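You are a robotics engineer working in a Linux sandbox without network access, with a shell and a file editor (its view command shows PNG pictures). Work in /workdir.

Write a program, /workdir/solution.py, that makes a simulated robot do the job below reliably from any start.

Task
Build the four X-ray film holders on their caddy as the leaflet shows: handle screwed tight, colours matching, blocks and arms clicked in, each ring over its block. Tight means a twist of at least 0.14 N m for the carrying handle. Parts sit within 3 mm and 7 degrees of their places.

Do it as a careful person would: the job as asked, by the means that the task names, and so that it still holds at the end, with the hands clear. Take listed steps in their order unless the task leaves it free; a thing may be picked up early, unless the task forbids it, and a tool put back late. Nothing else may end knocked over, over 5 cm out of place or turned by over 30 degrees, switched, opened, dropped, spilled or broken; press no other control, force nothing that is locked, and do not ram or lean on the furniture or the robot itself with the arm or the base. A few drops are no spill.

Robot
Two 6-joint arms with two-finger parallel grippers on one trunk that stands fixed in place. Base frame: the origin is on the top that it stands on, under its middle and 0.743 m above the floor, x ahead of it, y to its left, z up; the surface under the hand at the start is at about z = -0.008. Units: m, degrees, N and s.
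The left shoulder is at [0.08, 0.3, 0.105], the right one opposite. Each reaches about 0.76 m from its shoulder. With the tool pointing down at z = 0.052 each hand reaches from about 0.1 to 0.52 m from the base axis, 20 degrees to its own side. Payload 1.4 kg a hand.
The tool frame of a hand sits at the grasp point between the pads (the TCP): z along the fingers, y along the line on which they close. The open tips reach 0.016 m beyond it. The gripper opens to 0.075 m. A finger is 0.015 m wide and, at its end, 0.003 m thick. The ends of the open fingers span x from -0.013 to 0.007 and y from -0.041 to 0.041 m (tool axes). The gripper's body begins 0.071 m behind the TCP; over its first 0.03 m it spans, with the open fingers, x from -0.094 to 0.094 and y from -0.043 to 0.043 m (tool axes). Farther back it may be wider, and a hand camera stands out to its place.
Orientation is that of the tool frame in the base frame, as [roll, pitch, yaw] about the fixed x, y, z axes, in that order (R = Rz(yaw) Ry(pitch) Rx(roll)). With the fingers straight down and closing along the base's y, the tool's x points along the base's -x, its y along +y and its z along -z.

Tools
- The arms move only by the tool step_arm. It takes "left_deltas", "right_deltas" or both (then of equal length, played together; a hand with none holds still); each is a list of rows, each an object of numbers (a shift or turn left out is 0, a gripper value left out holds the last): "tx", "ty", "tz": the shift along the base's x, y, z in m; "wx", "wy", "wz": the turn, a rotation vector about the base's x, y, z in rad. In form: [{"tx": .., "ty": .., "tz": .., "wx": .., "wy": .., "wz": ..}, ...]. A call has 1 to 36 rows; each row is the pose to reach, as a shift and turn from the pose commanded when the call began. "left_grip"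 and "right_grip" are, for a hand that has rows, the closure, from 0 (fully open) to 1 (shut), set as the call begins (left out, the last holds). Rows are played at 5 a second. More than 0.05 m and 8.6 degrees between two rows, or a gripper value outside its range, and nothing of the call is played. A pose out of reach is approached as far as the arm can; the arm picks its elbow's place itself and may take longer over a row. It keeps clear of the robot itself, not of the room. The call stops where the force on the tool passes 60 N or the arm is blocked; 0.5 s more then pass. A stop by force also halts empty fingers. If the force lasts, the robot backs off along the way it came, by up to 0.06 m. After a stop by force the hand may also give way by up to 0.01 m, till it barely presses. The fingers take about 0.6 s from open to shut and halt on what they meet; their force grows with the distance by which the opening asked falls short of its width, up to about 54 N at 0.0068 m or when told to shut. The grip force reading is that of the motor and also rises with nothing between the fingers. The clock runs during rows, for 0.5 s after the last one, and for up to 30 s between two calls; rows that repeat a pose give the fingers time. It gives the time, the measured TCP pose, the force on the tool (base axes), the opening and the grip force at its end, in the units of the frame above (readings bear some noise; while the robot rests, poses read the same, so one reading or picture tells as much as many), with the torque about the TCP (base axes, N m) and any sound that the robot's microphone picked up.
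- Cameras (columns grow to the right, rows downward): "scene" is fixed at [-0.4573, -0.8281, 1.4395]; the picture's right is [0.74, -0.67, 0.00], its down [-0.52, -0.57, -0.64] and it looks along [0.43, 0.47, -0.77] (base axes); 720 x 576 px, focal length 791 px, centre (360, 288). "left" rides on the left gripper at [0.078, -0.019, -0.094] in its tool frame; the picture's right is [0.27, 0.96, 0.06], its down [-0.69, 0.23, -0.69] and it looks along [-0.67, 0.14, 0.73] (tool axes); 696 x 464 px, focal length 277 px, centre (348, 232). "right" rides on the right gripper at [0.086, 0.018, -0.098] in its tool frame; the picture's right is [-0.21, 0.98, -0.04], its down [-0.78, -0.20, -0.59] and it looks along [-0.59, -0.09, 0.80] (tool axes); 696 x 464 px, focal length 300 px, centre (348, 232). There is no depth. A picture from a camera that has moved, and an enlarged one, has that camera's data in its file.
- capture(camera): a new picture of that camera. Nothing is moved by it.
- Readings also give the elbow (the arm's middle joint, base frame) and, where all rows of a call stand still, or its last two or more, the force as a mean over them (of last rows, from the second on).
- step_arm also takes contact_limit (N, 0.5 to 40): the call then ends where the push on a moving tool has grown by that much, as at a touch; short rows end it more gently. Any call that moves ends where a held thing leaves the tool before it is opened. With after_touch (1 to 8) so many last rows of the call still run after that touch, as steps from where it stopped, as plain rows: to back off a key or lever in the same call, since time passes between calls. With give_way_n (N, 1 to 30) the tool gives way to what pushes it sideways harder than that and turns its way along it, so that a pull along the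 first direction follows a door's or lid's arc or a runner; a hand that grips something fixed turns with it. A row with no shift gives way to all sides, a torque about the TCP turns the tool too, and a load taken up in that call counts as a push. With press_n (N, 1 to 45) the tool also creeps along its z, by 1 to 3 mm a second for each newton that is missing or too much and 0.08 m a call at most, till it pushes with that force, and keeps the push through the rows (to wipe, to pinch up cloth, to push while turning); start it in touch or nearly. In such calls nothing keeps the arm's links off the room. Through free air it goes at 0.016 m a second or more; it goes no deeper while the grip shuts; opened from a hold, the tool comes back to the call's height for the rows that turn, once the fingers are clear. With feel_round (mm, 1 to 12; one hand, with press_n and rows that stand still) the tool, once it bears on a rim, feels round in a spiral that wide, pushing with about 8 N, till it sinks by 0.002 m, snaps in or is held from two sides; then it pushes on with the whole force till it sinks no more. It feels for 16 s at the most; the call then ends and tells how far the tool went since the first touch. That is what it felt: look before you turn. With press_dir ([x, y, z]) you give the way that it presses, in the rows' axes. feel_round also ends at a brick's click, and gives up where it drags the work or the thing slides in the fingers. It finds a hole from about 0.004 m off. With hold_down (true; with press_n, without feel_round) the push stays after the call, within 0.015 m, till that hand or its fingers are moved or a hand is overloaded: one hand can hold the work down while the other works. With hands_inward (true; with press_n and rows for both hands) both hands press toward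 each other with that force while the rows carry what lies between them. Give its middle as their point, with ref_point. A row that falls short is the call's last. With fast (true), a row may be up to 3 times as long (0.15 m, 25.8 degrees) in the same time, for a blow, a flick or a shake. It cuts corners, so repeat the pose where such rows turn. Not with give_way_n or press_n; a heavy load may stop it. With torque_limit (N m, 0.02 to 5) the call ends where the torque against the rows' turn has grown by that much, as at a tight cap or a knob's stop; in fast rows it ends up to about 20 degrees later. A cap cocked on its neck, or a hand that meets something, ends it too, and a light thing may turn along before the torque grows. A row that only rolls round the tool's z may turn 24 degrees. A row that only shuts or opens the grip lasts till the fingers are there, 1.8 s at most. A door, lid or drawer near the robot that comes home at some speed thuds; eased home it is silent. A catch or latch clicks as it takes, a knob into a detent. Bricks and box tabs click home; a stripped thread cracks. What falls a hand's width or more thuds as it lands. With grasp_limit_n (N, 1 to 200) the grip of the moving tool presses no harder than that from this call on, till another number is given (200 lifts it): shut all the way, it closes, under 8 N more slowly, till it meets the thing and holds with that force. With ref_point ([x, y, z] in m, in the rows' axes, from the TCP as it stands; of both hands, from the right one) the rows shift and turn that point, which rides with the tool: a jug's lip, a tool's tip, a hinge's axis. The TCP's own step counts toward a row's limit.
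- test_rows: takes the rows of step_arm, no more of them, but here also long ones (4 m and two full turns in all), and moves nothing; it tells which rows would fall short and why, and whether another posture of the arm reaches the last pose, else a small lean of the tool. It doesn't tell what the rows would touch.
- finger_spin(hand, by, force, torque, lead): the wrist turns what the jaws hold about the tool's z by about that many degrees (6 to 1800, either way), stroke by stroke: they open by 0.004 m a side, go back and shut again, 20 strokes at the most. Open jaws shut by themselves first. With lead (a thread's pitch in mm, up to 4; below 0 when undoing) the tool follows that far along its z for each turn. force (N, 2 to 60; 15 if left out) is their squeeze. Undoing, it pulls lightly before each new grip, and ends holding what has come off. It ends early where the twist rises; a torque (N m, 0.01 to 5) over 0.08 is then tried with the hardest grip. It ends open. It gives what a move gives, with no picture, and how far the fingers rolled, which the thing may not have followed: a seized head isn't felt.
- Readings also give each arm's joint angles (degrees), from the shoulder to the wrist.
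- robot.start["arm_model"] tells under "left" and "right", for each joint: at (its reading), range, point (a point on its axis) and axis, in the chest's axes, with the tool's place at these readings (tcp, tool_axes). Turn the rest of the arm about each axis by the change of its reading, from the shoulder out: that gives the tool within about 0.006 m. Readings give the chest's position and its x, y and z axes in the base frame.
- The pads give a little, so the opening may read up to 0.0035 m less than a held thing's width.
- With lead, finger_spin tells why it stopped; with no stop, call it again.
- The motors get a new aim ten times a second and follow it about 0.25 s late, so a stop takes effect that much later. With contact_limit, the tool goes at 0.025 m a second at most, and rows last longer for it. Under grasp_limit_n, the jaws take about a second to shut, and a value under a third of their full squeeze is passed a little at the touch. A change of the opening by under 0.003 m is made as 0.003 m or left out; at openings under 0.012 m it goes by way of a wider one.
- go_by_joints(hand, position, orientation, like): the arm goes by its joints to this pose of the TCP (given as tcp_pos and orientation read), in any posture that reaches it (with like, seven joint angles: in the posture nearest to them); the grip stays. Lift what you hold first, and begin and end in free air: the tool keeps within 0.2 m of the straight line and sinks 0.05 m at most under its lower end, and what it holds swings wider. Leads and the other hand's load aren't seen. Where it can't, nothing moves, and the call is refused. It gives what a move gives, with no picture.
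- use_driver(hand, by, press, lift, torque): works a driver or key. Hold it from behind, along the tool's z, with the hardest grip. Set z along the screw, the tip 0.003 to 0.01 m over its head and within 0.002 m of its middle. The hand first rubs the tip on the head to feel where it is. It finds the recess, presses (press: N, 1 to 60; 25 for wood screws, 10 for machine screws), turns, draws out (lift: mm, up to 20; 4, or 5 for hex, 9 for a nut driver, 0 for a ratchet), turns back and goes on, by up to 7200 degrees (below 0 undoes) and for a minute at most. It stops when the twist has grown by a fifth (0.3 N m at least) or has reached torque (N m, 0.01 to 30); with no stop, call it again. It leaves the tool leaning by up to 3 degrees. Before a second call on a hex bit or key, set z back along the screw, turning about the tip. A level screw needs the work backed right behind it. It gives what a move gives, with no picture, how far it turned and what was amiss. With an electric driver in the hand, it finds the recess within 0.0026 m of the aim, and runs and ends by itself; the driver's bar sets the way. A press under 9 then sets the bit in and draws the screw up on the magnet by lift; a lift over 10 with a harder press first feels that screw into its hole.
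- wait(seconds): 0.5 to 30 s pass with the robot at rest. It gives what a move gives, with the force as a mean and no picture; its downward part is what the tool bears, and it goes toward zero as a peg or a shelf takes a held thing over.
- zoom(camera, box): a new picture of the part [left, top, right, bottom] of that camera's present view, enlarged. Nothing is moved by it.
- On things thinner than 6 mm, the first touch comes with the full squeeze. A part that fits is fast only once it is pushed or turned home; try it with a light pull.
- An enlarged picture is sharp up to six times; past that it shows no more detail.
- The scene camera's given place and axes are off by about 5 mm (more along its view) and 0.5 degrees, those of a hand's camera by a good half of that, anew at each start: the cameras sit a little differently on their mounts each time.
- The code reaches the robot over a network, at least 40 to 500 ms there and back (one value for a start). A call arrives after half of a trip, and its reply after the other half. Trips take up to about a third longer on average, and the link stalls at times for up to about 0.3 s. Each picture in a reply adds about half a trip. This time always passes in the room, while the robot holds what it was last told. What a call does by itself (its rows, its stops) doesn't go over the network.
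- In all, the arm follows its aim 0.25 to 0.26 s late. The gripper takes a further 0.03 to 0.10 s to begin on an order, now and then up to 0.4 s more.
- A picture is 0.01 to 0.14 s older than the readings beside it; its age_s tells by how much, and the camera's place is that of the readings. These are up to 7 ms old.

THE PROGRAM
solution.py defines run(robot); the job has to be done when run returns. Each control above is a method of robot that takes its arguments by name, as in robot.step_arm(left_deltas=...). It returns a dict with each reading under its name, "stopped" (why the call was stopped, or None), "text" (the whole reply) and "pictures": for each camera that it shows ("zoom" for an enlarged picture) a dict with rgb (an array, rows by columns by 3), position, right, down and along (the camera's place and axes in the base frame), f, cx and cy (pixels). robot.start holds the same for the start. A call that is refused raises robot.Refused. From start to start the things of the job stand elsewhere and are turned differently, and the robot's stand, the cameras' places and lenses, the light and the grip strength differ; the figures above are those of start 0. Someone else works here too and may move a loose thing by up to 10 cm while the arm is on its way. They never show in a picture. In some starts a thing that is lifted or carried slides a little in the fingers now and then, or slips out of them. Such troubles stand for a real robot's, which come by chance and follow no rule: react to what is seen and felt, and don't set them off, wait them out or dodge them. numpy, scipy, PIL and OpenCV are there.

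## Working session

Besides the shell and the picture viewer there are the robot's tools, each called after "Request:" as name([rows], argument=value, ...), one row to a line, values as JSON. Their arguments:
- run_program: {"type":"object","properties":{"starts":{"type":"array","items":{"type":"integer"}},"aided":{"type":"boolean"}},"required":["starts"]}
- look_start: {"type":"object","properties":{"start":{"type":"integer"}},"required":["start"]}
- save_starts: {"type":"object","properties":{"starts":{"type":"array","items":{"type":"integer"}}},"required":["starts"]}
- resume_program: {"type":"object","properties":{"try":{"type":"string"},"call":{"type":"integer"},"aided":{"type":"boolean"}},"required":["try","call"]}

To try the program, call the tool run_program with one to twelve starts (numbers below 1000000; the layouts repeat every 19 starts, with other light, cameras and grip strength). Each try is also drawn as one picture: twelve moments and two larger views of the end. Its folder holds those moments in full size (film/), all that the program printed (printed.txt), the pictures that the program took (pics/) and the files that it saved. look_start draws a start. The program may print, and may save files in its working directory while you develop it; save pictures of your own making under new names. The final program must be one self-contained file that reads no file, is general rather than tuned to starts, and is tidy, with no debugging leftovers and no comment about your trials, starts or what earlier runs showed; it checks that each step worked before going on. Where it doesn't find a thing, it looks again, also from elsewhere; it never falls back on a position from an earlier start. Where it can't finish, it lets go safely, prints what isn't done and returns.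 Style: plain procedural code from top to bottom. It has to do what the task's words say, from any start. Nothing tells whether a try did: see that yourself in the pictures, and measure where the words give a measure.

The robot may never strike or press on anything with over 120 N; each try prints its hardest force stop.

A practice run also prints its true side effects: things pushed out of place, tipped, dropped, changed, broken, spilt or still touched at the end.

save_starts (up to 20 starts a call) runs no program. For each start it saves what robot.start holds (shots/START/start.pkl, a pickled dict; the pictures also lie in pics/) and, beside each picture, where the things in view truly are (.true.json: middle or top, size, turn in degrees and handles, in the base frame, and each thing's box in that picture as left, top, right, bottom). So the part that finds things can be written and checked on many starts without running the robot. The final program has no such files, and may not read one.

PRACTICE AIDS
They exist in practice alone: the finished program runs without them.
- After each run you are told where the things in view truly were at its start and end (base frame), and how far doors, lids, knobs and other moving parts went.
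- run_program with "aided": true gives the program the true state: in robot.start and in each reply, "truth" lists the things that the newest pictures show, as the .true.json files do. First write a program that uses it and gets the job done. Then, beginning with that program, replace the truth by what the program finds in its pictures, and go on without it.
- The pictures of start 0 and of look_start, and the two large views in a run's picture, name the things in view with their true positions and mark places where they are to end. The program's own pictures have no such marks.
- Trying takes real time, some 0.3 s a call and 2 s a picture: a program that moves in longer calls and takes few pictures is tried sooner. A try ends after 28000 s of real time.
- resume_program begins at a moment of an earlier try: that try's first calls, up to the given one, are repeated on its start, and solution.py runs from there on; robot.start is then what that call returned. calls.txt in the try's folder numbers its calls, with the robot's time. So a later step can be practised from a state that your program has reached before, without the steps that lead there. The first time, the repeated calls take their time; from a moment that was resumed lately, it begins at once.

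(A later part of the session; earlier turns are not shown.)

```bash
cd /workdir/dev && cat src/70_find.py src/75_start.py
```

```text
# ---------------------------------------------------------------- finding the parts

LOOSE_DOUBT = [10 * MM] * 3 + [0.25] * 3


def resting_turns(body):
    """The ways in which a body can lie on a flat top, and how far it can be tipped from each without falling over."""
    weights = [ConvexHull(c).volume * (3 if tone == "steel" else 1) for c, tone in zip(body["corners"], body["tones"])]
    points = body["points"] - np.average([c.mean(0) for c in body["corners"]], axis=0, weights=weights)
    turns, sways = [], []
    for face in ConvexHull(points).equations:
        R = pose(R=Rotation.align_vectors([-Z], [face[:3]])[0].as_matrix())
        feet = place(R, points[points @ face[:3] + face[3] > -0.2 * MM])
        sway = np.arctan(ConvexHull(feet[:, :2], qhull_options="QJ").equations[:, 2].max() / face[3])
        if sway > 2 * DEG and all(R[2] @ other[2] < 0.99 for other in turns):
            turns.append(R)
            sways.append(sway)
    return np.array(turns), np.array(sways)


def spun(turns, step):
    return (turn(Z, np.arange(0, 360, step) * DEG)[:, None] @ turns).reshape(-1, 4, 4)


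def any_turn(part):
    return np.r_[part["turns"], pose(R=Rotation.from_quat(DICE.normal(size=(4000, 4))).as_matrix())]


def unexplained(picture, colour):
    """The pixels of a colour that no known thing accounts for."""
    mask = colour_mask(picture, colour)
    known = np.zeros_like(mask)
    for body, T in standing() + [(h["body"], tool_pose(k) @ h["in_hand"]) for k in HANDS for h in [S[k]["held"]] if h]:
        for corners in (c for c, tone in zip(body["corners"], body["tones"]) if tone == colour):
            pixels, depth = project(picture, place(T, corners))
            if depth.min() > 0.02:
                hull = cv2.convexHull(pixels.round().astype(np.int32))
                cv2.fillConvexPoly(known, hull, 1)
                cv2.polylines(known, [hull], True, 1, int(3 + 4 * MM * picture["f"] / depth.min()))
    return mask & (1 - known)


def patches(mask):
    contours = cv2.findContours(mask, cv2.RETR_CCOMP, cv2.CHAIN_APPROX_NONE)
    return [c[:, 0].astype(float) for c, family in zip(contours[0], contours[1][0] if contours[0] else [])
            if family[3] < 0 and cv2.contourArea(c) > 30]


def landmark(mask, contour, part):
    """The pixel in the middle of a patch, or of the hole in it, and the part's points that surround that middle."""
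    corners = part["body"]["corners"]
    holes = patches(cv2.fillPoly(np.zeros_like(mask), [contour.astype(np.int32)], 1) & (1 - mask))
    holes = [hole for hole in holes if len(hole) > 0.3 * len(contour)]
    if part["kind"] == "ring" and holes:
        contour, corners = max(holes, key=len), corners[2:]
    return (contour.min(0) + contour.max(0)) / 2, corners[0] if part["kind"] == "arm" else np.concatenate(corners)


def guesses(picture, mask, contour, part, turns, count=8):
    """The likeliest poses of a part that shows as a patch, and how far each is off the patch."""
    body, eye = part["body"], picture["camera"][:3, 3]
    points, colours = coloured_points(body, 130)
    middle, anchor = landmark(mask, contour, part)
    ray = sight_line(picture, middle)
    floor = floor_under(np.array([eye + ray * (0.01 - eye[2]) / ray[2]]))[0]
    centre = place(turns, anchor.mean(0))
    height = floor + centre[:, 2] - place(turns, body["points"])[..., 2].min(1)
    aim = np.tile(middle, (len(turns), 1))
    for _ in range(2):
        rays = sight_line(picture, aim)
        T = pose(eye + rays * ((height - eye[2]) / rays[:, 2])[:, None] - centre) @ turns
        pixels = project(picture, place(T, anchor))[0]
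        aim += middle - (pixels.min(1) + pixels.max(1)) / 2
    cost = off_colour(picture, {part["colour"]: distances_from(mask)}, points, colours, T, 6 * MM)
    short = np.argsort(cost)[:500]
    T, cost = T[short], cost[short]
    pixels, depth = project(picture, place(T, points))
    rim = contour[::len(contour) // 32 + 1]
    squares = (pixels ** 2).sum(-1)[..., None] - 2 * pixels @ rim.T + (rim ** 2).sum(1)
    cost += np.minimum(np.sqrt(squares.min(1).clip(0)) * depth.mean() / picture["f"], 8 * MM).mean(1)
    chosen = []
    for i in np.argsort(cost)[:40 * count]:
        if len(chosen) < count and (not chosen or norm(offset(T[chosen], T[i])[:, 3:]).min() > 25 * DEG):
            chosen.append(i)
    return T[chosen], cost[chosen]


def likeness(views, body, T, usually_shown=0.7):
    """How well the views bear out a pose: the share of the outline found, lessened where much of it is hidden."""
    found = seen = whole = 0
    for picture, screens in views:
        edges = edge_profiles(picture, body, T, screens, MM)
        if edges:
            weight = edge_errors(edges, T, max(1.5, 0.4 * MM / edges["grain"]))[1][~edges["crease"]]
            wide = dict(picture, centre=picture["centre"] + 1e4, size=picture["size"] + 2e4)
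            shown, full = (len(outline(*args, 5000)[0]) for args in ((picture, body, T, screens), (wide, body, T, [])))
            found, seen, whole = found + shown * (weight > 0.15).mean(), seen + shown, max(whole, full)
    return found / max(seen, usually_shown * whole, 1)


def hover_of(body, T):
    """How far a body is above the table, the board or the caddy."""
    points = place(T, body["points"])
    shifts = np.array([X, -X, Y, -Y]) * 5 * MM
    return (points[:, 2] - np.min([floor_under(points + shift) for shift in shifts], 0)).min()


def best_fit(views, body, starts, reach, doubt=LOOSE_DOUBT, usually_shown=0.7):
    """The best pose fitted from several starts, its likeness, and that of the best different pose."""
    def tried(T, reach, prior):
        T = fit(views, body, T, reach, doubt, prior)[0]
        above_floor = np.interp(hover_of(body, T), [-25 * MM, -6 * MM], [0, 1])
        return likeness(views, body, T, usually_shown) * above_floor, T, prior

    results = [tried(T, reach, T) for T in starts]
    for _ in range(10):
        score, T, prior = max(results, key=lambda result: result[0])
        if not 0.35 < score < 0.9:
            break
        shaken = nudged(T, DICE.normal(size=6) * np.minimum(doubt, [1.5 * MM] * 3 + [0.07] * 3))
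        results.append(tried(shaken, DICE.choice([2.4, 4]) * MM, prior))
    score, T, _ = max(results, key=lambda result: result[0])
    return T, score, max([0] + [other for other, pose, _ in results if norm(offset(pose, T)[3:]) > 20 * DEG])


def settled(part, T):
    """A pose moved onto the floor, where it misses it by no more than a picture can tell."""
    hover = hover_of(part["body"], T)
    return raised(T, -hover) if hover < 3 * MM else T


def scattered(T, count):
    return [T, *nudged(T, DICE.normal(size=(count, 6)) * np.repeat([4 * MM, 5 * DEG], 3))]


def poses_to_try(picture, part, T):
    """Poses round a given one, and those that the largest patches of the part's colour suggest."""
    starts = scattered(T, 10)
    if part["kind"] == "ring":
        starts += scattered(T @ pose(5 * MM * Z) @ turn(X, np.pi), 3)
    if part["colour"]:
        mask = unexplained(picture, part["colour"])
        for contour in sorted(patches(mask), key=len)[-2:]:
            if sight_line(picture, contour.mean(0))[2] < -0.3:
                starts += list(guesses(picture, mask, contour, part, part["turns"], 4)[0])
    return starts


def inspect(part, T):
    """Looks from two sides whether a part lies at or near a pose, and notes its place if it does."""
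    body, views = part["body"], []
    hand, distance = nearer_hand(T[:3, 3]), 0.11 + 1.3 * body["radius"]
    for first in (True, False):
        points = place(T, body["points"])
        if not go_and_see(hand, points, (distance, 1.5 * distance), (38, 65), views):
            return
        views.insert(0, (photograph(hand, points, 14 * MM), screens_for(hand)))
        T, score, _ = best_fit(views, body, poses_to_try(views[0][0], part, T) if first else scattered(T, 3), 6 * MM)
        alone = fit(views[:1], body, T, 3 * MM, [2 * MM] * 3 + [2 * DEG] * 3)[0]
        if score < 0.55 or likeness(views[:1], body, alone, 0.3) < 0.62:
            return
    part["T"] = settled(part, T)


def missing_parts():
    return [t for t in S["things"].values() if "kind" in t and t["T"] is None and all(S[hand]["held"] is not t for hand in HANDS)]


def behind_leaflet(picture, points):
    leaflet = S["things"]["leaflet"]
    return hidden(picture["camera"][:3, 3], points, [(leaflet["body"], leaflet["T"], 0.0)])


def recognise(hand, wide, thorough):
    """Looks closely at each unexplained patch of colour that may be a missing part. Returns the finds that are in doubt."""
    eye, in_doubt = wide["camera"][:3, 3], []
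    for colour in sorted({part["colour"] for part in missing_parts()} & set(HUES)):
        mask = unexplained(wide, colour)
        for contour in sorted(patches(mask), key=len, reverse=True):
            ray = sight_line(wide, contour.mean(0))
            spot = eye + ray * (0.01 - eye[2]) / min(ray[2], -0.01)
            span = np.ptp(contour, axis=0).max() * project(wide, spot)[1] / wide["f"]
            if ray[2] > -0.4 or norm(spot - eye) > 0.5 or not 0.012 < span < 0.2 or behind_leaflet(wide, spot[None])[0]:
                continue
            wanted = [part for part in missing_parts() if part["colour"] == colour]
            options = [(part, *guesses(wide, mask, contour, part, any_turn(part) if thorough else part["turns"])) for part in wanted]
            for part, starts, costs in sorted(options, key=lambda option: option[2][0]):
                if costs[0] > 5 * MM:
                    break
                close = photograph(hand, place(starts[costs < costs[0] + 0.7 * MM], part["body"]["points"]).reshape(-1, 3), 8 * MM)
                T, score, rival = best_fit([(close, screens_for(hand))], part["body"], starts, 5 * MM)
                # Seen along its axis, a ring looks the same either way up.
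                two_faced = part["kind"] == "ring" and abs(ray @ T[:3, 2]) > 0.93
                if score > 0.78 and score - rival > 0.04 + 0.5 * (1 - score) and not two_faced:
                    part["T"] = T
                    break
                if score > 0.7:
                    in_doubt.append((part, T))
    return in_doubt


def edge_field(picture, screens):
    """At each pixel that the gripper leaves free, the doubled direction across the edges near it."""
    gx, gy = (cv2.Sobel(picture["layers"][..., 3], cv2.CV_32F, *order, scale=0.25) for order in ((1, 0), (0, 1)))
    field = cv2.merge([gx * gx - gy * gy, 2 * gx * gy]) / (gx * gx + gy * gy + 12)[..., None]
    grid = np.stack(np.meshgrid(*(np.arange(4, size, 8) for size in picture["size"])), -1)
    eye = picture["camera"][:3, 3]
    covered = hidden(eye, eye + 0.16 * sight_line(picture, grid.reshape(-1, 2)), screens)
    covered = cv2.resize(cv2.dilate(covered.reshape(grid.shape[:2]).astype(np.float32), None), tuple(picture["size"]))
    return cv2.GaussianBlur(field, (0, 0), 1.5) * (1 - covered[..., None])


def handle_evidence(picture, field, T):
    """For each pose, how much the picture's edges follow the sides of the handle."""
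    profile = np.array([(2, 11), (22, 5), (42, 5), (62, 5), (82, 5), (118, 14), (123, 14), (129, 14)])
    heights, radii = profile.T * S["scale"] * MM
    middle = place(T, 0.06 * Z)
    near = np.flatnonzero(in_frame(picture, project(picture, middle)[0]) & (norm(middle - picture["camera"][:3, 3]) < 0.4))
    near = near[~behind_leaflet(picture, middle[near])]
    pixels, depth = project(picture, place(T[near], np.outer(heights, Z)))
    across = unit((pixels[:, -1:] - pixels[:, :1])[..., ::-1] * [1, -1] + 1e-9)
    doubled = np.stack([across[..., 0] ** 2 - across[..., 1] ** 2, 2 * across[..., 0] * across[..., 1]], -1)
    sides = []
    for side in (1, -1):
        at = pixels + side * across * (radii * picture["f"] / depth)[..., None]
        column, row = np.clip(at + 0.5, 0, picture["size"] - 1).astype(int).transpose(2, 0, 1)
        sides.append((field[row, column] * doubled).sum(-1) * in_frame(picture, at))
    evidence = np.zeros(len(T))
    evidence[near] = (np.minimum(*sides) + np.mean(sides, 0)).mean(1).clip(0) ** 2
    return evidence


def find_handle(views, spots, turns):
    """Searches the views for the handle at the spots and in each of the turns, then looks closely at the likeliest place."""
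    part = S["things"]["handle"]
    body, fields, starts = part["body"], [edge_field(*view) for view in views], []
    for R in turns:
        ends = place(R, np.outer([-0.06, 0.06], Z))
        bottoms = [place(R, corners)[:, 2].min() for corners in body["corners"][::2]]
        heights = np.max([floor_under(spots + end) - bottom for end, bottom in zip(ends, bottoms)], 0)
        T = pose(np.c_[spots[:, :2] - place(R, body["middle"])[:2], heights]) @ R
        evidence = sum(handle_evidence(picture, field, T) for (picture, _), field in zip(views, fields))
        for wrong in part["not at"]:
            evidence[norm(place(T - wrong, np.outer([0, 0.12], Z))).max(1) < 0.02] = 0
        for _ in range(8 + 16 // len(turns)):
            best = evidence.argmax()
            starts.append((evidence[best], T[best]))
            evidence[norm(spots - spots[best]) < 0.012] = 0
    starts = [T for _, T in sorted(starts, key=lambda start: -start[0])[:24]]
    T, score, _ = best_fit(views, body, starts, 4 * MM, [6 * MM] * 3 + [0.08] * 3)
    if score > 0.45:
        inspect(part, T)
    part["not at"] = part["not at"][-2:] + [T] if part["T"] is None else []


def table_spots(step):
    """Places on the table that an arm can reach, clear of the furniture."""
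    spots = np.array(list(itertools.product(np.arange(0.0, 0.68, step), np.arange(-0.6, 0.62, step), [0.01])))
    furniture = [(S["things"][name]["body"], S["things"][name]["T"]) for name in ("leaflet", "mast", "left foot", "right foot")]
    return spots[gaps_to(furniture, spots[:, None], 0.025) > 0]


def covers(hand, q, spots):
    """For each posture, the spots that its camera sees well."""
    view = lens(hand, q)
    pixels = project(view, spots)[0] / view["size"]
    rays = spots - view["camera"][:, None, :3, 3]
    free = (pixels[..., 1] < 0.38 + 0.9 * (np.abs(pixels[..., 0] - 0.5) - 0.2).clip(0)) & (pixels[..., 1] > 0.08)
    return free & (np.abs(pixels[..., 0] - 0.5) < 0.44) & (norm(rays) < 0.42) & (rays[..., 2] < -0.55 * norm(rays))


def survey(hand, spots, interest, most, views, thorough=False):
    """Looks from up to so many places at the spots of most interest, until nothing is missing."""
    for _ in range(most):
        if not missing_parts():
            return
        take_turn(hand)
        own = interest * (norm(spots - S[hand]["base"][:3, 3]) < norm(spots - S[OTHER[hand]]["base"][:3, 3]) + 0.15)
        targets = spots[DICE.choice(len(spots), 6000, p=own / own.sum())]
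        q = viewpoints(hand, targets, (0.2, 0.36), (45, 90), len(targets))
        q = q[clearance(hand, q, moving_balls(hand), in_the_way(hand)) > TRAVEL_GAP][:300]
        if go_to_first(hand, q[np.argsort(-(covers(hand, q, spots) @ own) / (8 + effort(q, S[hand]["q"])))]):
            views.append((photograph(hand), screens_for(hand)))
            interest[covers(hand, S[hand]["q"][None], spots)[0]] *= 0.2
            for part, T in recognise(hand, views[-1][0], thorough):
                if part["T"] is None:
                    inspect(part, T)


# ---------------------------------------------------------------- taking stock

def keep_above(height):
    """Keeps the arms above a height for as long as it isn't known what stands on the table."""
    add_thing("unknown", bulk(((-2000, 2000), (-2000, 2000), (-300, 0))), None if height is None else pose(height * Z))


def set_up(robot):
    S.update(robot=robot, things={}, scale=USUAL_SCALE, clicked=False, tight=False)
    for hand in HANDS:
        set_up_arm(hand, robot.start)
        foot = bulk(((-47, 47), (-110, 110), (-20, 38)), ((-48, 48), (-48, 48), (0, 140)))
        add_thing(hand + " foot", foot, pose(S[hand]["base"][:3, 3] * [1, 1, 0]))
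    read_arms(robot.start)
    add_thing("mast", bulk(((-54, 54), (-54, 54), (-20, 65)), ((-200, 32), (-32, 32), (0, 700))), pose())
    add_thing("table", bulk(((-2000, 2000), (-2000, 2000), (-300, 0))), pose())
    add_thing("leaflet", bulk(((0, 200), (-290, 290), (-10, 315))), pose([0.46, 0.03, 0]) @ turn(Y, 30 * DEG))
    add_thing("caddy", shape(caddy_solids(), S["scale"]), None, lost=False)
    keep_above(0.145)
    for hand in HANDS:
        play(hand, paced(hand, [S[hand]["q"] - [0, 0.2, 0.1, 0, 0, 0]], 0.035))
    for hand in HANDS:
        park(hand)


def sight_caddy(hand, guess, span, views):
    """Finds the caddy in the hand's camera. Returns the sighting and the pose, or None."""
    body, wide = S["things"]["caddy"]["body"], photograph(hand)
    screens, doubt = screens_for(hand, ["caddy"]), [0.03] * 3 + [0.2] * 3
    T, share, _ = fit([(wide, screens)], body, search_caddy(wide, guess, span, 30 * DEG), 8 * MM, doubt)
    if share < 0.6:
        return None
    close = photograph(hand, place(T, body["points"]), 4 * MM)
    T, share, information = fit([(close, screens)], body, T, 3 * MM, doubt)
    if share < 0.8:
        return None
    seen = sighting(hand, close, T, information)
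    views.append((wide, seen))
    return seen, T


def calibrate_on_caddy(sightings, views, count, distances):
    """Adds sightings of the caddy from postures as different as can be, and calibrates the arms on them."""
    caddy = S["things"]["caddy"]
    for hand in sorted(HANDS, key=lambda h: -effort(S[h]["q"], resting_posture(h))):
        take_turn(hand)
        been = [s["motors"] for s in sightings if s["hand"] == hand]
        for attempt in range(count + 8):
            if sum(s["hand"] == hand for s in sightings) >= count:
                break
            sure = caddy["T"] is not None and attempt < count + 2
            guess = caddy["T"] if sure else pose([0.33, 0.05, 0.015] + attempt * 0.01 * DICE.normal(size=3) * [1, 2, 0])
            q = viewpoints(hand, guess[:3, 3], distances if sure else (0.3, 0.38), (40, 90), 8000)
            novelty = np.min([effort(q, other) for other in been], 0) if been else 0
            if not go_to_first(hand, q[np.argsort(0.15 * effort(q, S[hand]["q"]) - novelty)]):
                continue
            been.append(S[hand]["q"])
            found = sight_caddy(hand, guess, 0.11 if sure else 0.2, views)
            if found:
                level = pose(found[1][:3, 3]) @ turn(Z, np.arctan2(found[1][1, 0], found[1][0, 0]))
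                sightings.append(found[0])
                caddy["T"], S["scale"], misfit = calibrate(sightings, level)
                if misfit > 8:
                    del sightings[:-1]
                    caddy["T"], S["scale"], _ = calibrate(sightings, level)
                caddy["body"] = shape(caddy_solids(), S["scale"])
                read_arms(S["reply"])
    if len(sightings) < 2 * count:
        raise Setback("the caddy was not seen well enough")


def recalled(wide, seen):
    """An earlier picture as a view, with its camera's place as it is known now."""
    hand = seen["hand"]
    q = seen["motors"] + slip(hand, seen["motors"])
    return dict(wide, camera=lens(hand, q)["camera"]), screens_for(hand, q=q)


def on_caddy(x, y, z):
    return S["things"]["caddy"]["T"] @ pose(np.array([x, y, z]) * S["scale"] * MM)


def lay_out_board(views):
    """Places the table, the board with its stands and the leaflet, going by the caddy."""
    scale = S["scale"]
    board = shape([("unseen", box((-150, 150), (-400, 400), (-BOARD_THICK, 0))),
                   ("unseen", np.r_[np.subtract(PIN_AT, BOARD_AT), 0] + square(0, 2.5, (0, 12)))], scale, 1.0)
    add_thing("board", board, on_caddy(*BOARD_AT, -CADDY_THICK))
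    S["things"]["table"]["T"] = on_caddy(0, 0, -CADDY_THICK - BOARD_THICK)
    for k, (x, y) in enumerate(STANDS_AT):
        T = on_caddy(x, y, STAND_HIGH - CADDY_THICK) @ turn(Z, np.sign(y) * 90 * DEG)
        add_thing("stand %d" % k, shape(stand_solids(), scale), T)
    sheet = shape([("white", box((0, 1), (-206, 206), (0, 298)))], 1.0)
    guess = on_caddy(*BOARD_AT, -CADDY_THICK) @ pose([0.162, 0, -0.003]) @ turn(Y, 30 * DEG)
    doubt = [0.01, 0.05, 0.001, 0.001, 0.01, 0.03]
    T, share, _ = max((fit(views, sheet, guess @ pose(y * Y), 0.02, doubt, guess) for y in (-0.03, 0, 0.03)), key=lambda f: f[1])
    half, front = (214, -3) if share > 0.6 else (255, -12)
    add_thing("leaflet", bulk(((front, 200), (-half, half), (-10, 310))), T if share > 0.6 else guess)


def make_parts():
    """Builds the parts' bodies at the kit's scale, keeping what is known of their places."""
    makers = {"block": block_solids, "arm": arm_solids, "ring": ring_solids}
    for name in ORDER:
        colour, _, kind = name.rpartition(" ")
        solids = makers[kind](colour) if colour else handle_solids()
        body = {**shape(solids, S["scale"]), "is ring": kind == "ring"}
        lying, sways = resting_turns(body) if colour else (turn(X, np.array([0, 89, 180]) * DEG), np.array([18, 3, 8]) * DEG)
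        leaning = turn(X, np.array([0, 75, 105, -75, -105] if kind == "arm" else []) * DEG)
        part = add_thing(name, body, S["things"].get(name, {}).get("T"), kind=kind, colour=colour, solids=solids,
                         lying=lying, sways=sways, turns=spun(np.r_[lying, leaning], 6), mounted=False, failures=[])
        part.update({"grasps": make_grasps(part), "not at": []})


def take_stock():
    """Calibrates the arms and finds the caddy, the board and all parts."""
    sightings, pictures = [], []
    calibrate_on_caddy(sightings, pictures, 3, (0.24, 0.36))
    views = [recalled(*picture) for picture in pictures]
    lay_out_board(views)
    make_parts()
    spots = table_spots(0.03)
    interest = np.exp(-norm((spots - S["things"]["board"]["T"][:3, 3]) / [0.3, 0.55, 1]) ** 4)
    for most in (4, 3, 4):
        for hand in sorted(HANDS, key=lambda h: -effort(S[h]["q"], resting_posture(h))):
            if S["things"]["handle"]["T"] is None:
                fine = table_spots(0.004)
                find_handle(views, fine[floor_under(fine) > S["things"]["table"]["T"][2, 3]], [pose()])
            if missing_parts():
                survey(hand, spots, interest, most, views)
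    keep_above(0.145 if S["things"]["handle"]["T"] is None else 0.05)
    calibrate_on_caddy(sightings, pictures, 5, (0.17, 0.3))
    lay_out_board([recalled(*picture) for picture in pictures] + views[6:])
    make_parts()
    keep_above(None)
```

```bash
cd /workdir/dev && cat src/80_plan.py src/95_main.py
```

```text
# ---------------------------------------------------------------- planning the grasps

SPARE = 4.5 * MM        # between each open finger and the part
HOVER = 24 * MM
SWEEP = 85 * MM
REGRASP_COST = 2.0
LEAN_IN_STAND = 6 * DEG
TIPPED_AT_RELEASE = {"handle": [0], "block": [0, 12, 25, 36], "arm": [0, 0, 0, 30, 60], "ring": [0, 0, 0, 30, 60, 75]}
ENTRY = {"handle": STUD_HIGH, "block": 4.8, "arm": PEG, "ring": ROD_TOP - COLLAR_TOP}
PINCHES = ((0.5, 3, 0), (1.5, 7, 0.1), (4, 9.5, 0.4), (-2, 9.5, 0.4))       # x and z on the pads, and a cost
KNOB, KNOB_PINCH = 124, np.array([-2, 0, -3])
HAND_CORNERS = np.c_[np.array([(7, 0, 12), (-4, 0, 12), (-93, 0, -55), (95, 0, -95)]) * MM, np.ones(4)]


def seat_on_caddy(kind, colour):
    """Where a part belongs, in the caddy's frame and in mm."""
    if kind == "handle":
        return pose()
    T = pose([*POCKET_AT * CORNER[colour], 0]) @ turn(Z, CORNER[colour][1] * 90 * DEG)
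    return T @ pose({"block": (0, 0, 0), "arm": (POST_OUT, 0, POST_TOP),
                     "ring": (POST_OUT + CRANK, 0, POST_TOP + COLLAR_TOP)}[kind])


def seat_of(part):
    T = seat_on_caddy(part["kind"], part["colour"])
    return on_caddy(*T[:3, 3]) @ pose(R=T[:3, :3])


def entry_of(part):
    """How far a part goes down from where it first meets its seat."""
    return ENTRY[part["kind"]] * S["scale"] * MM


def nose_of(part):
    """The point of a part that meets its seat first."""
    return -Z * (part["kind"] == "arm") * PEG * S["scale"] * MM


def grip_sites(kind, colour):
    """Where a part can be held: point, turn of the closing line from y, width, cost, further cost of mounting it so."""
    along_x, along_y, along_z = turn(Z, 90 * DEG), pose(), turn(X, 90 * DEG)
    if kind == "handle":
        return [((0, 0, KNOB), turn(Z, heading * DEG), 28, 0, 0) for heading in range(0, 180, 15)]
    if kind == "block":
        x, y = BLOCK_FOOT[colour]
        return [((POST_OUT, 0, 24), along_y, 20, 0, 0), ((POST_OUT, 0, 24), along_x, 13, 0, 0),
                ((0, 0, 2), along_y, y, 0.6, np.inf), ((0, 0, 2), along_x, x, 0.6, np.inf),
                ((POST_OUT, 0, POST_TOP / 2), along_z, POST_TOP, 0.3, np.inf)]
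    if kind == "arm":
        collar = (CRANK, 0, COLLAR_TOP - 2.5)
        return [((0, 0, 9), along_y, 16, 0, 0), ((0, 0, 13), along_x, 14, 0.1, 0), (collar, along_y, 11, 0.3, 0.3),
                (collar, along_x, 11, 0.3, 0), ((21, 0, 2.5), along_z, 5, 0.7, np.inf)]
    wall = [((31 * np.sin(a) - POST_OUT - CRANK, -31 * np.cos(a), 4), turn(Z, a), 6, 0.6, np.inf)
            for a in np.arange(-180, 1, 45) * DEG]
    return [((0, 0, 8), along_y, 13.8, 0, 0), ((0, 0, 12), along_x, 13.8, 0.3, 0)] + wall


def make_grasps(part):
    """All ways to hold a part: the tool's poses in its frame, the widths, and the two costs."""
    rows = [(pose(np.array(point) * S["scale"] * MM) @ closing @ turn(Z, flip * DEG) @ turn(Y, lean * DEG)
             @ pose([-x * MM, 0, -z * MM]), width * S["scale"] * MM, cost + loose, mounting)
            for point, closing, width, cost, mounting in grip_sites(part["kind"], part["colour"])
            for flip in (0, 180) for lean in np.arange(0, 360, 7.5)
            for x, z, loose in ([(KNOB_PINCH[0], KNOB_PINCH[2], 0.0)] if part["kind"] == "handle" else PINCHES)]
    return [np.array(column) for column in zip(*rows)]


def squeeze_cost(gap, least, ample):
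    return np.where(gap < least, np.inf, np.clip((ample - gap) / (ample - least), 0, 1) ** 2)


def crowding(hand, q, opening, part, poses):
    """The cost of the hand's nearness to other things, and to the part at its poses, over the steps of each way."""
    balls = tool_balls(hand, opening)
    tips = balls[:, 2] > -16 * MM
    obstacles = in_the_way(hand, [part["name"]], resting_posture(OTHER[hand]))
    T = forward(hand, q)
    tip_gap = gaps_to(obstacles, place(T.reshape(-1, 4, 4), balls[tips, :3]), balls[tips, 3])
    arm_gap = clearance(hand, q.reshape(-1, 6), balls[~tips], obstacles)
    own = [] if part["T"] is None else [(part["body"], pose())]
    own_gap = gaps_to(own, place((inv(poses) @ T).reshape(-1, 4, 4), balls[:, :3]), balls[:, 3])
    shut = hand_balls(hand, opening - 2 * SPARE + 3 * MM)
    pad_gap = gaps_to(own, place(inv(poses) @ T[0], shut[:, :3]), shut[:, 3])
    cost = (squeeze_cost(tip_gap, 0.2 * MM, 2.5 * MM) + 1.5 * squeeze_cost(arm_gap, MM, 12 * MM)
            + squeeze_cost(own_gap, 0.5 * MM, 3 * MM))
    return np.where(pad_gap > 0, cost.reshape(q.shape[:2]).max(0), np.inf)


def hold_costs(part, poses, lifts, wanted=True):
    """For poses of a part, the cost of each hand holding it there by each grasp; inf where that was not found possible."""
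    grasps, widths, costs, _ = part["grasps"]
    total = np.full((len(poses), len(HANDS), len(grasps)), np.inf)
    heights = np.einsum("nc,gck->ngk", poses[:, 2], grasps)
    likely = ((heights[..., 2] < -0.25) & (np.abs(heights[..., 1]) < 0.65)
              & ((heights @ HAND_CORNERS.T).min(-1) > S["things"]["table"]["T"][2, 3]))
    for h, hand in enumerate(HANDS):
        i, g = DICE.permutation(np.argwhere(likely & np.broadcast_to(wanted, total.shape)[:, h]))[:20000].T
        T = poses[i] @ grasps[g]
        rise = np.broadcast_to(lifts, len(poses))[i, None] * way_out(T)
        q, room = postures(hand, pose(np.multiply.outer([0, 0.4, 1], rise)) @ T)
        cost = costs[g] + squeeze_cost(room.min(0), 3 * DEG, 12 * DEG) + 0.4 * (1 + T[:, 2, 2]) + 3 * T[:, 2, 1] ** 2
        reached = np.flatnonzero(np.isfinite(cost))[:1500]
        for width in np.unique(widths[g[reached]]):
            k = reached[widths[g[reached]] == width]
            total[i[k], h, g[k]] = cost[k] + crowding(hand, q[:, k], width + 2 * SPARE, part, poses[i[k]])
    return total


def blindness(part):
    """For each hand and grasp, the cost of how badly the camera sees the held part, its nose and the work under it."""
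    kind, in_hand, costs = part["kind"], inv(part["grasps"][0]), []
    under = {"handle": -50, "block": 35, "arm": 50, "ring": 70}[kind] * MM
    points = place(in_hand, nose_of(part) - np.outer([0, under], Z))
    fingers = [(shape(finger_solids(11), 1.0, 1.0), pose(), 0.0)]
    for hand in HANDS:
        view, eye = dict(S[hand]["lens"], camera=S[hand]["mount"]), S[hand]["mount"][:3, 3]
        pixels = project(view, points)[0]
        nose, work = np.minimum(pixels, view["size"] - pixels).min(-1).T
        cost = np.minimum(2 * squeeze_cost(nose, 0, 50) + 4 * squeeze_cost(work, 30, 110), 5)
        if kind in ("arm", "handle"):
            cost += hidden(eye, points[:, 0], fingers)
        else:
            slant = norm(np.cross(unit(place(in_hand, part["body"]["middle"]) - eye), in_hand[:, :3, 2]))
            cost += np.interp(slant, [0.15, 0.38], [2.5, 0])
        costs.append(cost)
    return np.array(costs) + part["grasps"][3]


def mounting_costs(part):
    seat = seat_of(part)
    costs = hold_costs(part, seat[None], entry_of(part) + HOVER)[0] + blindness(part)
    if part["kind"] == "block":
        costs += 2 * (1 + part["grasps"][0][:, 2, 2])
    if part["kind"] == "handle":
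        turned = hold_costs(part, seat @ turn(Z, -np.arange(15, 181, 15) * DEG), entry_of(part), np.isfinite(costs))
        costs += 8 / (1 + np.isfinite(turned).cumprod(0).sum(0))
    return costs


def on_floor(part, spots, turns):
    T = pose(spots - place(turns, part["body"]["middle"])) @ turns
    return raised(T, floor_under(spots) - place(T, part["body"]["points"])[..., 2].min(1))


def stops_for(part, count):
    """Free places to put a part down on its way: poses of release and of rest, costs, and the names of the stands."""
    board, body = S["things"]["board"]["T"], part["body"]
    spots = DICE.uniform([0.09, -0.4, 0], [0.48, 0.4, 0], (count, 3)) + board[1, 3] * Y
    spots[::3] = DICE.uniform([0.09, -0.15, 0], [0.25, 0.15, 0], spots[::3].shape)
    share = (part["sways"] + 10 * DEG) ** 2
    ways = DICE.choice(len(share), count, p=share / share.sum())
    lying, wobbly = part["lying"][ways], part["sways"][ways] < 17 * DEG
    tips = DICE.choice(TIPPED_AT_RELEASE[part["kind"]], count) * ~wobbly
    tips *= (tips * DEG < part["sways"][ways] - 5 * DEG) | (part["kind"] == "arm")
    quarters, spins = turn(Z, DICE.integers(4, size=count) * 90 * DEG), turn(Z, DICE.uniform(0, 2 * np.pi, count))
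    release = on_floor(part, spots, spins @ turn(X, tips * DEG) @ quarters @ lying)
    rest = on_floor(part, spots, spins @ quarters @ lying)
    rim = spots[:, None] + 1.35 * (place(rest, body["points"]) - spots[:, None])
    level = np.ptp(floor_under(rim.reshape(-1, 3)).reshape(count, -1), axis=1) == 0
    level &= floor_under(spots) <= board[2, 3]
    balls = body_balls(body)
    free = gaps_to(standing([part["name"], "table", "board"]), place(rest, balls[:, :3]), balls[:, 3]) > (10 + tips / 4) * MM
    costs = tips / 30 + wobbly * 12 * DEG / part["sways"][ways]
    stops = [(release[k], rest[k], costs[k], "") for k in np.flatnonzero(level & free)]
    for name in [name for name in S["things"] if name.startswith("stand") and part["kind"] == "arm"]:
        upright = S["things"][name]["T"] @ turn(Z, np.arange(4) * 90 * DEG)
        gaps = gaps_to(standing([part["name"], name, "table", "board"]), place(upright, balls[:, :3]), balls[:, 3])
        stops += 20 * [(T, T @ turn(Y, LEAN_IN_STAND), 0.5, name) for T in upright[gaps > 5 * MM]]
    return [np.array(column) for column in zip(*stops)]


def plan_move(part):
    """The first move on a part's best way to its seat: hand, grasp, width and stop (None for the seat). None if there is no way."""
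    onward = mounting_costs(part)
    if part["kind"] == "handle":
        alike = part["T"] @ turn(Z, np.arange(0, 360, 15) * DEG)
        part["T"] = alike[(hold_costs(part, alike, HOVER, onward < onward.min() + 1.5) + onward).min((1, 2)).argmin()]
    first = hold_costs(part, part["T"][None], HOVER + entry_of(part) * (part["kind"] == "arm"))[0]
    for hand, grasp in part["failures"]:
        first[HANDS.index(hand)] += 0.2 + np.exp(-(norm(offset(part["grasps"][0], grasp)[:, 3:]) / (20 * DEG)) ** 2)
    if np.isinf(onward).all():
        raise Setback("the %s can't be held at its seat" % part["name"])
    if np.isinf(first).all():
        return None
    targets = np.full(onward.shape, None)
    for stage in range(1, 6):
        if (first + onward).min() < first.min() + onward.min() + stage * (REGRASP_COST + 0.6):
            break
        release, rest, costs, stands = stops_for(part, 2000)
        lifts = HOVER + entry_of(part) * (stands != "")
        costs = costs + REGRASP_COST + (hold_costs(part, rest, lifts, np.isfinite(onward)) + onward).min((1, 2))
        useful = np.flatnonzero(np.isfinite(costs))
        for wanted in (np.isfinite(first), True) if len(useful) else ():
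            puts = hold_costs(part, release[useful], lifts[useful], wanted) + costs[useful, None, None]
            puts[stands[useful] != ""] += blindness(part)
            for h, g in np.argwhere(puts.min(0) < onward):
                k = useful[puts[:, h, g].argmin()]
                onward[h, g], targets[h, g] = puts[:, h, g].min(), dict(release=release[k], rest=rest[k], stand=stands[k])
            if (first + onward).min() < first.min() + onward.min() + (stage + 1) * (REGRASP_COST + 0.6):
                break
    if np.isinf(first + onward).all():
        return None
    h, g = np.unravel_index((first + onward).argmin(), onward.shape)
    S["dev"] = (first[h, g], onward[h, g], first.min(), onward.min(), stage)
    return HANDS[h], part["grasps"][0][g], part["grasps"][1][g], targets[h, g]


def plan_release(hand, part):
    """The poses of release and of rest at the handiest free place for a part as it is held now."""
    steady = dict(part, grasps=(inv(part["in_hand"])[None], np.array([part["width"] + 2 * MM]), np.zeros(1), None))
    anyhow = dict(steady, lying=pose(R=held_pose(hand)[None, :3, :3]), sways=np.array([DEG]))
    for held in (steady, anyhow):
        release, rest, costs, stands = stops_for(held, 6000)
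        costs = costs + hold_costs(held, release, HOVER)[:, HANDS.index(hand), 0] + np.where(stands != "", np.inf, 0)
        if np.isfinite(costs).any():
            return release[costs.argmin()], rest[costs.argmin()]
    raise Setback("there is no place to put the %s down" % part["name"])


def plan_sweep(part, count=6000):
    """The hand, the tool's first pose and its way for sweeping a part with shut fingers to where it is easier to hold."""
    balls, others = body_balls(part["body"]), standing([part["name"], "table"])
    ways = SWEEP * turn(Z, np.arange(0, 360, 15) * DEG)[:, :3, 0]
    swept = pose(np.multiply.outer([0.15, 0.35, 0.55, 0.75], ways)) @ part["T"]
    free = np.min([gaps_to(others, place(T, balls[:, :3]), balls[:, 3]) for T in swept], 0)
    handy = np.log1p(np.isfinite(hold_costs(part, swept[-1], HOVER)).sum((1, 2)))
    outward = norm(swept[-1, :, :2, 3] - [0.25, 0])
    k, heights = DICE.integers(len(ways), size=count), DICE.uniform(2 * MM, 14 * MM, count)
    tips = place(part["T"], balls[:, :3].mean(0)) - DICE.uniform(0, 0.65, (count, 1)) * ways[k]
    tips[:, 2] = place(part["T"], part["body"]["points"])[:, 2].min() + heights
    heading, lean, roll = DICE.uniform([0, 120, 0], [360, 180, 360], (count, 3)).T * DEG
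    T = pose(tips) @ turn(Z, heading) @ turn(Y, lean) @ turn(Z, roll) @ pose(-FINGER[0, 0] * MM * Z)
    steps = pose([np.tile(1.5 * HOVER * Z, (count, 1)), *np.multiply.outer([0, 0.33, 0.67, 1], ways[k])]) @ T
    costs = np.full((len(HANDS), count), np.inf)
    for h, hand in enumerate(HANDS):
        q, room = postures(hand, steps)
        i = np.flatnonzero(room.min(0) > 3 * DEG)
        tool, obstacles = tool_balls(hand, 0), in_the_way(hand, [part["name"]], resting_posture(OTHER[hand]))
        gap = np.min([clearance(hand, step[i], tool, obstacles) for step in q], 0)
        own_gap = np.min([gaps_to([(part["body"], part["T"])], place(step[i], tool[:, :3]), tool[:, 3]) for step in steps[:2]], 0)
        costs[h, i] = squeeze_cost(gap, -MM, 2 * MM) + squeeze_cost(own_gap, 2 * MM, 6 * MM) + own_gap / (20 * MM)
    costs += (2 * outward - handy + np.maximum(-free / MM - 2, 0))[k] + heights / (3 * MM)
    if np.isinf(costs).all():
        raise Setback("the %s can't be reached where it lies" % part["name"])
    h, i = np.unravel_index(costs.argmin(), costs.shape)
    return HANDS[h], T[i], ways[k[i]]


def plan_press(part):
    """The hand, the tool's pose in the part's frame and the fingers' edge for pressing on its top with shut fingers."""
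    top = np.array((POST_OUT, 0, POST_TOP) if part["kind"] == "block" else (0, 0, 16)) * S["scale"] * MM
    headings, leans = np.array(list(itertools.product(range(0, 360, 10), (-24, -16, -8, 8, 16, 24, 32)))).T * DEG
    edges = np.where(leans[:, None] > 0, FINGER[0, 2] - 1, FINGER[0, 1] + 1) * X * MM + FINGER[0, 0] * Z * MM
    poses = pose(top) @ turn(Z, headings) @ turn(Y, np.pi - leans) @ pose(-edges)
    shut = dict(part, grasps=(raised(poses, 5 * MM), np.full(len(poses), -2 * SPARE), np.abs(leans), None))
    costs = hold_costs(shut, part["T"][None], HOVER)[0]
    if np.isinf(costs).all():
        raise Setback("the %s can't be pressed" % part["name"])
    costs += [[0.5 * (effort(S[hand]["q"], resting_posture(hand)) < 0.4)] for hand in HANDS]
    h, k = np.unravel_index(costs.argmin(), costs.shape)
    return HANDS[h], poses[k], edges[k]


# ---------------------------------------------------------------- the job

def search_for(part):
    """Looks for a part: where it last was, in its seat if it was close to that, and then all over the table."""
    spots, views = table_spots(0.03), []
    likely = [part["last"]] if "last" in part else []
    last = place(likely[0], part["body"]["middle"]) if likely else S["things"]["board"]["T"][:3, 3]
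    if likely and 4 * MM < norm((likely[0] - seat_of(part))[:3, 3]) < 0.1:
        likely = [seat_of(part)] + likely
    interest = 0.02 + np.exp(-(norm((spots - last)[:, :2]) / 0.12) ** 2)
    keep_above(0.145 if part["kind"] == "handle" else 0.05)
    try:
        for look in range(-len(likely), 16):
            if look < 0:
                inspect(part, likely[look])
            else:
                survey(nearer_hand(last) if look % 8 < 4 else OTHER[nearer_hand(last)], spots, interest, 1, views, look > 0)
            if part["kind"] == "handle" and look > 0 and look % 2:
                near = [spot for spot in table_spots(0.005) if norm((spot - last)[:2]) < 0.15 + 0.02 * look]
                fallen = spun(turn(X, np.array([82, 89, 97]) * DEG), 6)
                find_handle(views[-4:], np.array(near), [pose()] if look < 3 else [*part["lying"], *fallen])
            if part["T"] is not None:
                return
    finally:
        keep_above(None)
    raise Setback("the %s was not found" % part["name"])


def in_its_seat(part, T):
    seat = seat_of(part)
    miss = place(T, nose_of(part)) - place(seat, nose_of(part))
    angle = norm(T[:3, 2] - seat[:3, 2]) if part["kind"] == "handle" else norm(offset(T, seat)[3:])
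    return norm(miss[:2]) < 3.5 * MM and miss[2] < (7 if part["kind"] == "handle" else 3.5) * MM and angle < 10 * DEG


def is_fast(part):
    """Whether the part in work has been screwed tight or has clicked in."""
    return S["tight"] if part["kind"] == "handle" else S["clicked"] and part["kind"] != "ring"


def mount(hand, part):
    """Puts a held part on its seat, makes it fast if that can be done as it is held, and lets go."""
    seat = insert(hand, part)
    if part["kind"] == "handle":
        screw_tight(hand, part)
    else:
        lower_home(hand, seat)
    if part["kind"] == "block":
        press_home(hand, 3 * MM * Z)
    if part["kind"] == "arm":
        press_home(hand, 3 * MM * Z, (8, 13))
    let_go(hand, entry_of(part) + HOVER)
    part["T"] = seat_of(part)
    if part["kind"] == "handle":
        find_work(hand, [photograph(hand)])
    elif part["kind"] != "block" and not is_fast(part):
        look_again(hand, part, 0.4)
        print("   seat", offset(part["T"], seat_of(part)) * U6)


def screw_on(part):
    """Takes hold of the handle where it already sits on the stud, and tightens it."""
    costs = mounting_costs(part)
    if np.isinf(costs).all():
        raise Setback("the handle can't be held on its stud")
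    h, g = np.unravel_index((costs + DICE.uniform(0, 0.3, costs.shape)).argmin(), costs.shape)
    part["T"] = pose(part["T"][:3, 3], seat_of(part)[:3, :3])
    take_hold(HANDS[h], part, part["grasps"][0][g], part["grasps"][1][g])
    screw_tight(HANDS[h], part)
    let_go(HANDS[h], HOVER)


def find_new_way(part):
    """Looks closely at a part that can't be taken as it seems to lie, and pushes it elsewhere if that doesn't help."""
    tried, part["failures"] = len(part["failures"]), []
    lose(part)
    inspect(part, part["last"])
    if part["T"] is not None and (tried or plan_move(part) is None):
        sweep(part)


def move_on(part):
    """Makes the next move of a part toward its seat."""
    move = plan_move(part) if len(part["failures"]) < 3 else None
    if move is None:
        return find_new_way(part)
    hand, grasp, width, stop = move
    print("  plan", hand, gdesc(part, grasp, width, stop))
    part["failures"].append((hand, grasp))
    take_hold(hand, part, grasp, width)
    shift(hand, (HOVER + entry_of(part) * (part["kind"] == "arm")) * Z, 6 * MM)
    check_grip(hand)
    if stop is None:
        mount(hand, part)
    elif stop["stand"]:
        S["things"][stop["stand"]]["quarter"] = inv(S["things"][stop["stand"]]["T"]) @ stop["release"]
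        lower_home(hand, insert(hand, part, stop["stand"]))
        let_go(hand, entry_of(part) + HOVER)
        part["T"] = stop["rest"]
    else:
        put_down(hand, part, stop["release"], stop["rest"])
    part["failures"].pop()


def grips(hand):
    return S[hand]["opening"] > 2 * MM and S["reply"][hand + "_grasp_force"] > 7


def get_rid_of(hand, part):
    """Leaves a held part in its seat if it is there, and otherwise puts it down at a free place."""
    part["width"] = S[hand]["opening"] + MM
    if is_fast(part) or in_its_seat(part, held_pose(hand)):
        let_go(hand, HOVER)
    else:
        back_off(hand, moving_balls(hand), HOVER)
        put_down(hand, part, *plan_release(hand, part))


def free_hands():
    """After a setback: puts down what a hand still holds, notes what it has lost, and lifts it clear."""
    for hand in HANDS:
        for _ in range(3):
            try:
                if S[hand]["held"] and grips(hand):
                    get_rid_of(hand, S[hand]["held"])
            except Setback as setback:
                print(setback)
        if S[hand]["held"]:
            S[hand]["held"].update(T=None, last=held_pose(hand))
            S[hand]["held"] = None
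        if grips(hand):
            set_jaws(hand, S[hand]["opening"] + 2 * SPARE)
        back_off(hand, moving_balls(hand))


def fit_part(part):
    """Brings a part to its seat and makes it fast. Tells whether that worked."""
    presses, S["clicked"] = 0, False
    for _ in range(20):
        checkpoint(part["name"])
        try:
            if is_fast(part):
                part.update(mounted=True, T=seat_of(part))
            if S["things"]["caddy"]["lost"]:
                search_work()
            if part["mounted"]:
                return True
            if part["T"] is None:
                search_for(part)
            if not in_its_seat(part, part["T"]) or presses == 2:
                presses = 0
                move_on(part)
            elif part["kind"] == "ring":
                part.update(mounted=True, T=seat_of(part))
            elif part["kind"] == "handle":
                screw_on(part)
            else:
                press_with_tips(part)
                presses += 1
        except Setback as setback:
            print("SETBACK", setback)
            free_hands()
    return False


def build():
    for name in ORDER:
        print(name)
        if not fit_part(S["things"][name]):
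            raise Setback("the %s could not be fitted" % name)


def run(robot):
    try:
        set_up(robot)
        take_stock()
        build()
    except Setback as setback:
        print("Gave up because", setback)
        print("Not fitted:", ", ".join(ORDER[len(mounted_parts()):]))
    for hand in HANDS * 2:
        try:
            park(hand)
        except Setback as setback:
            print(setback)
```

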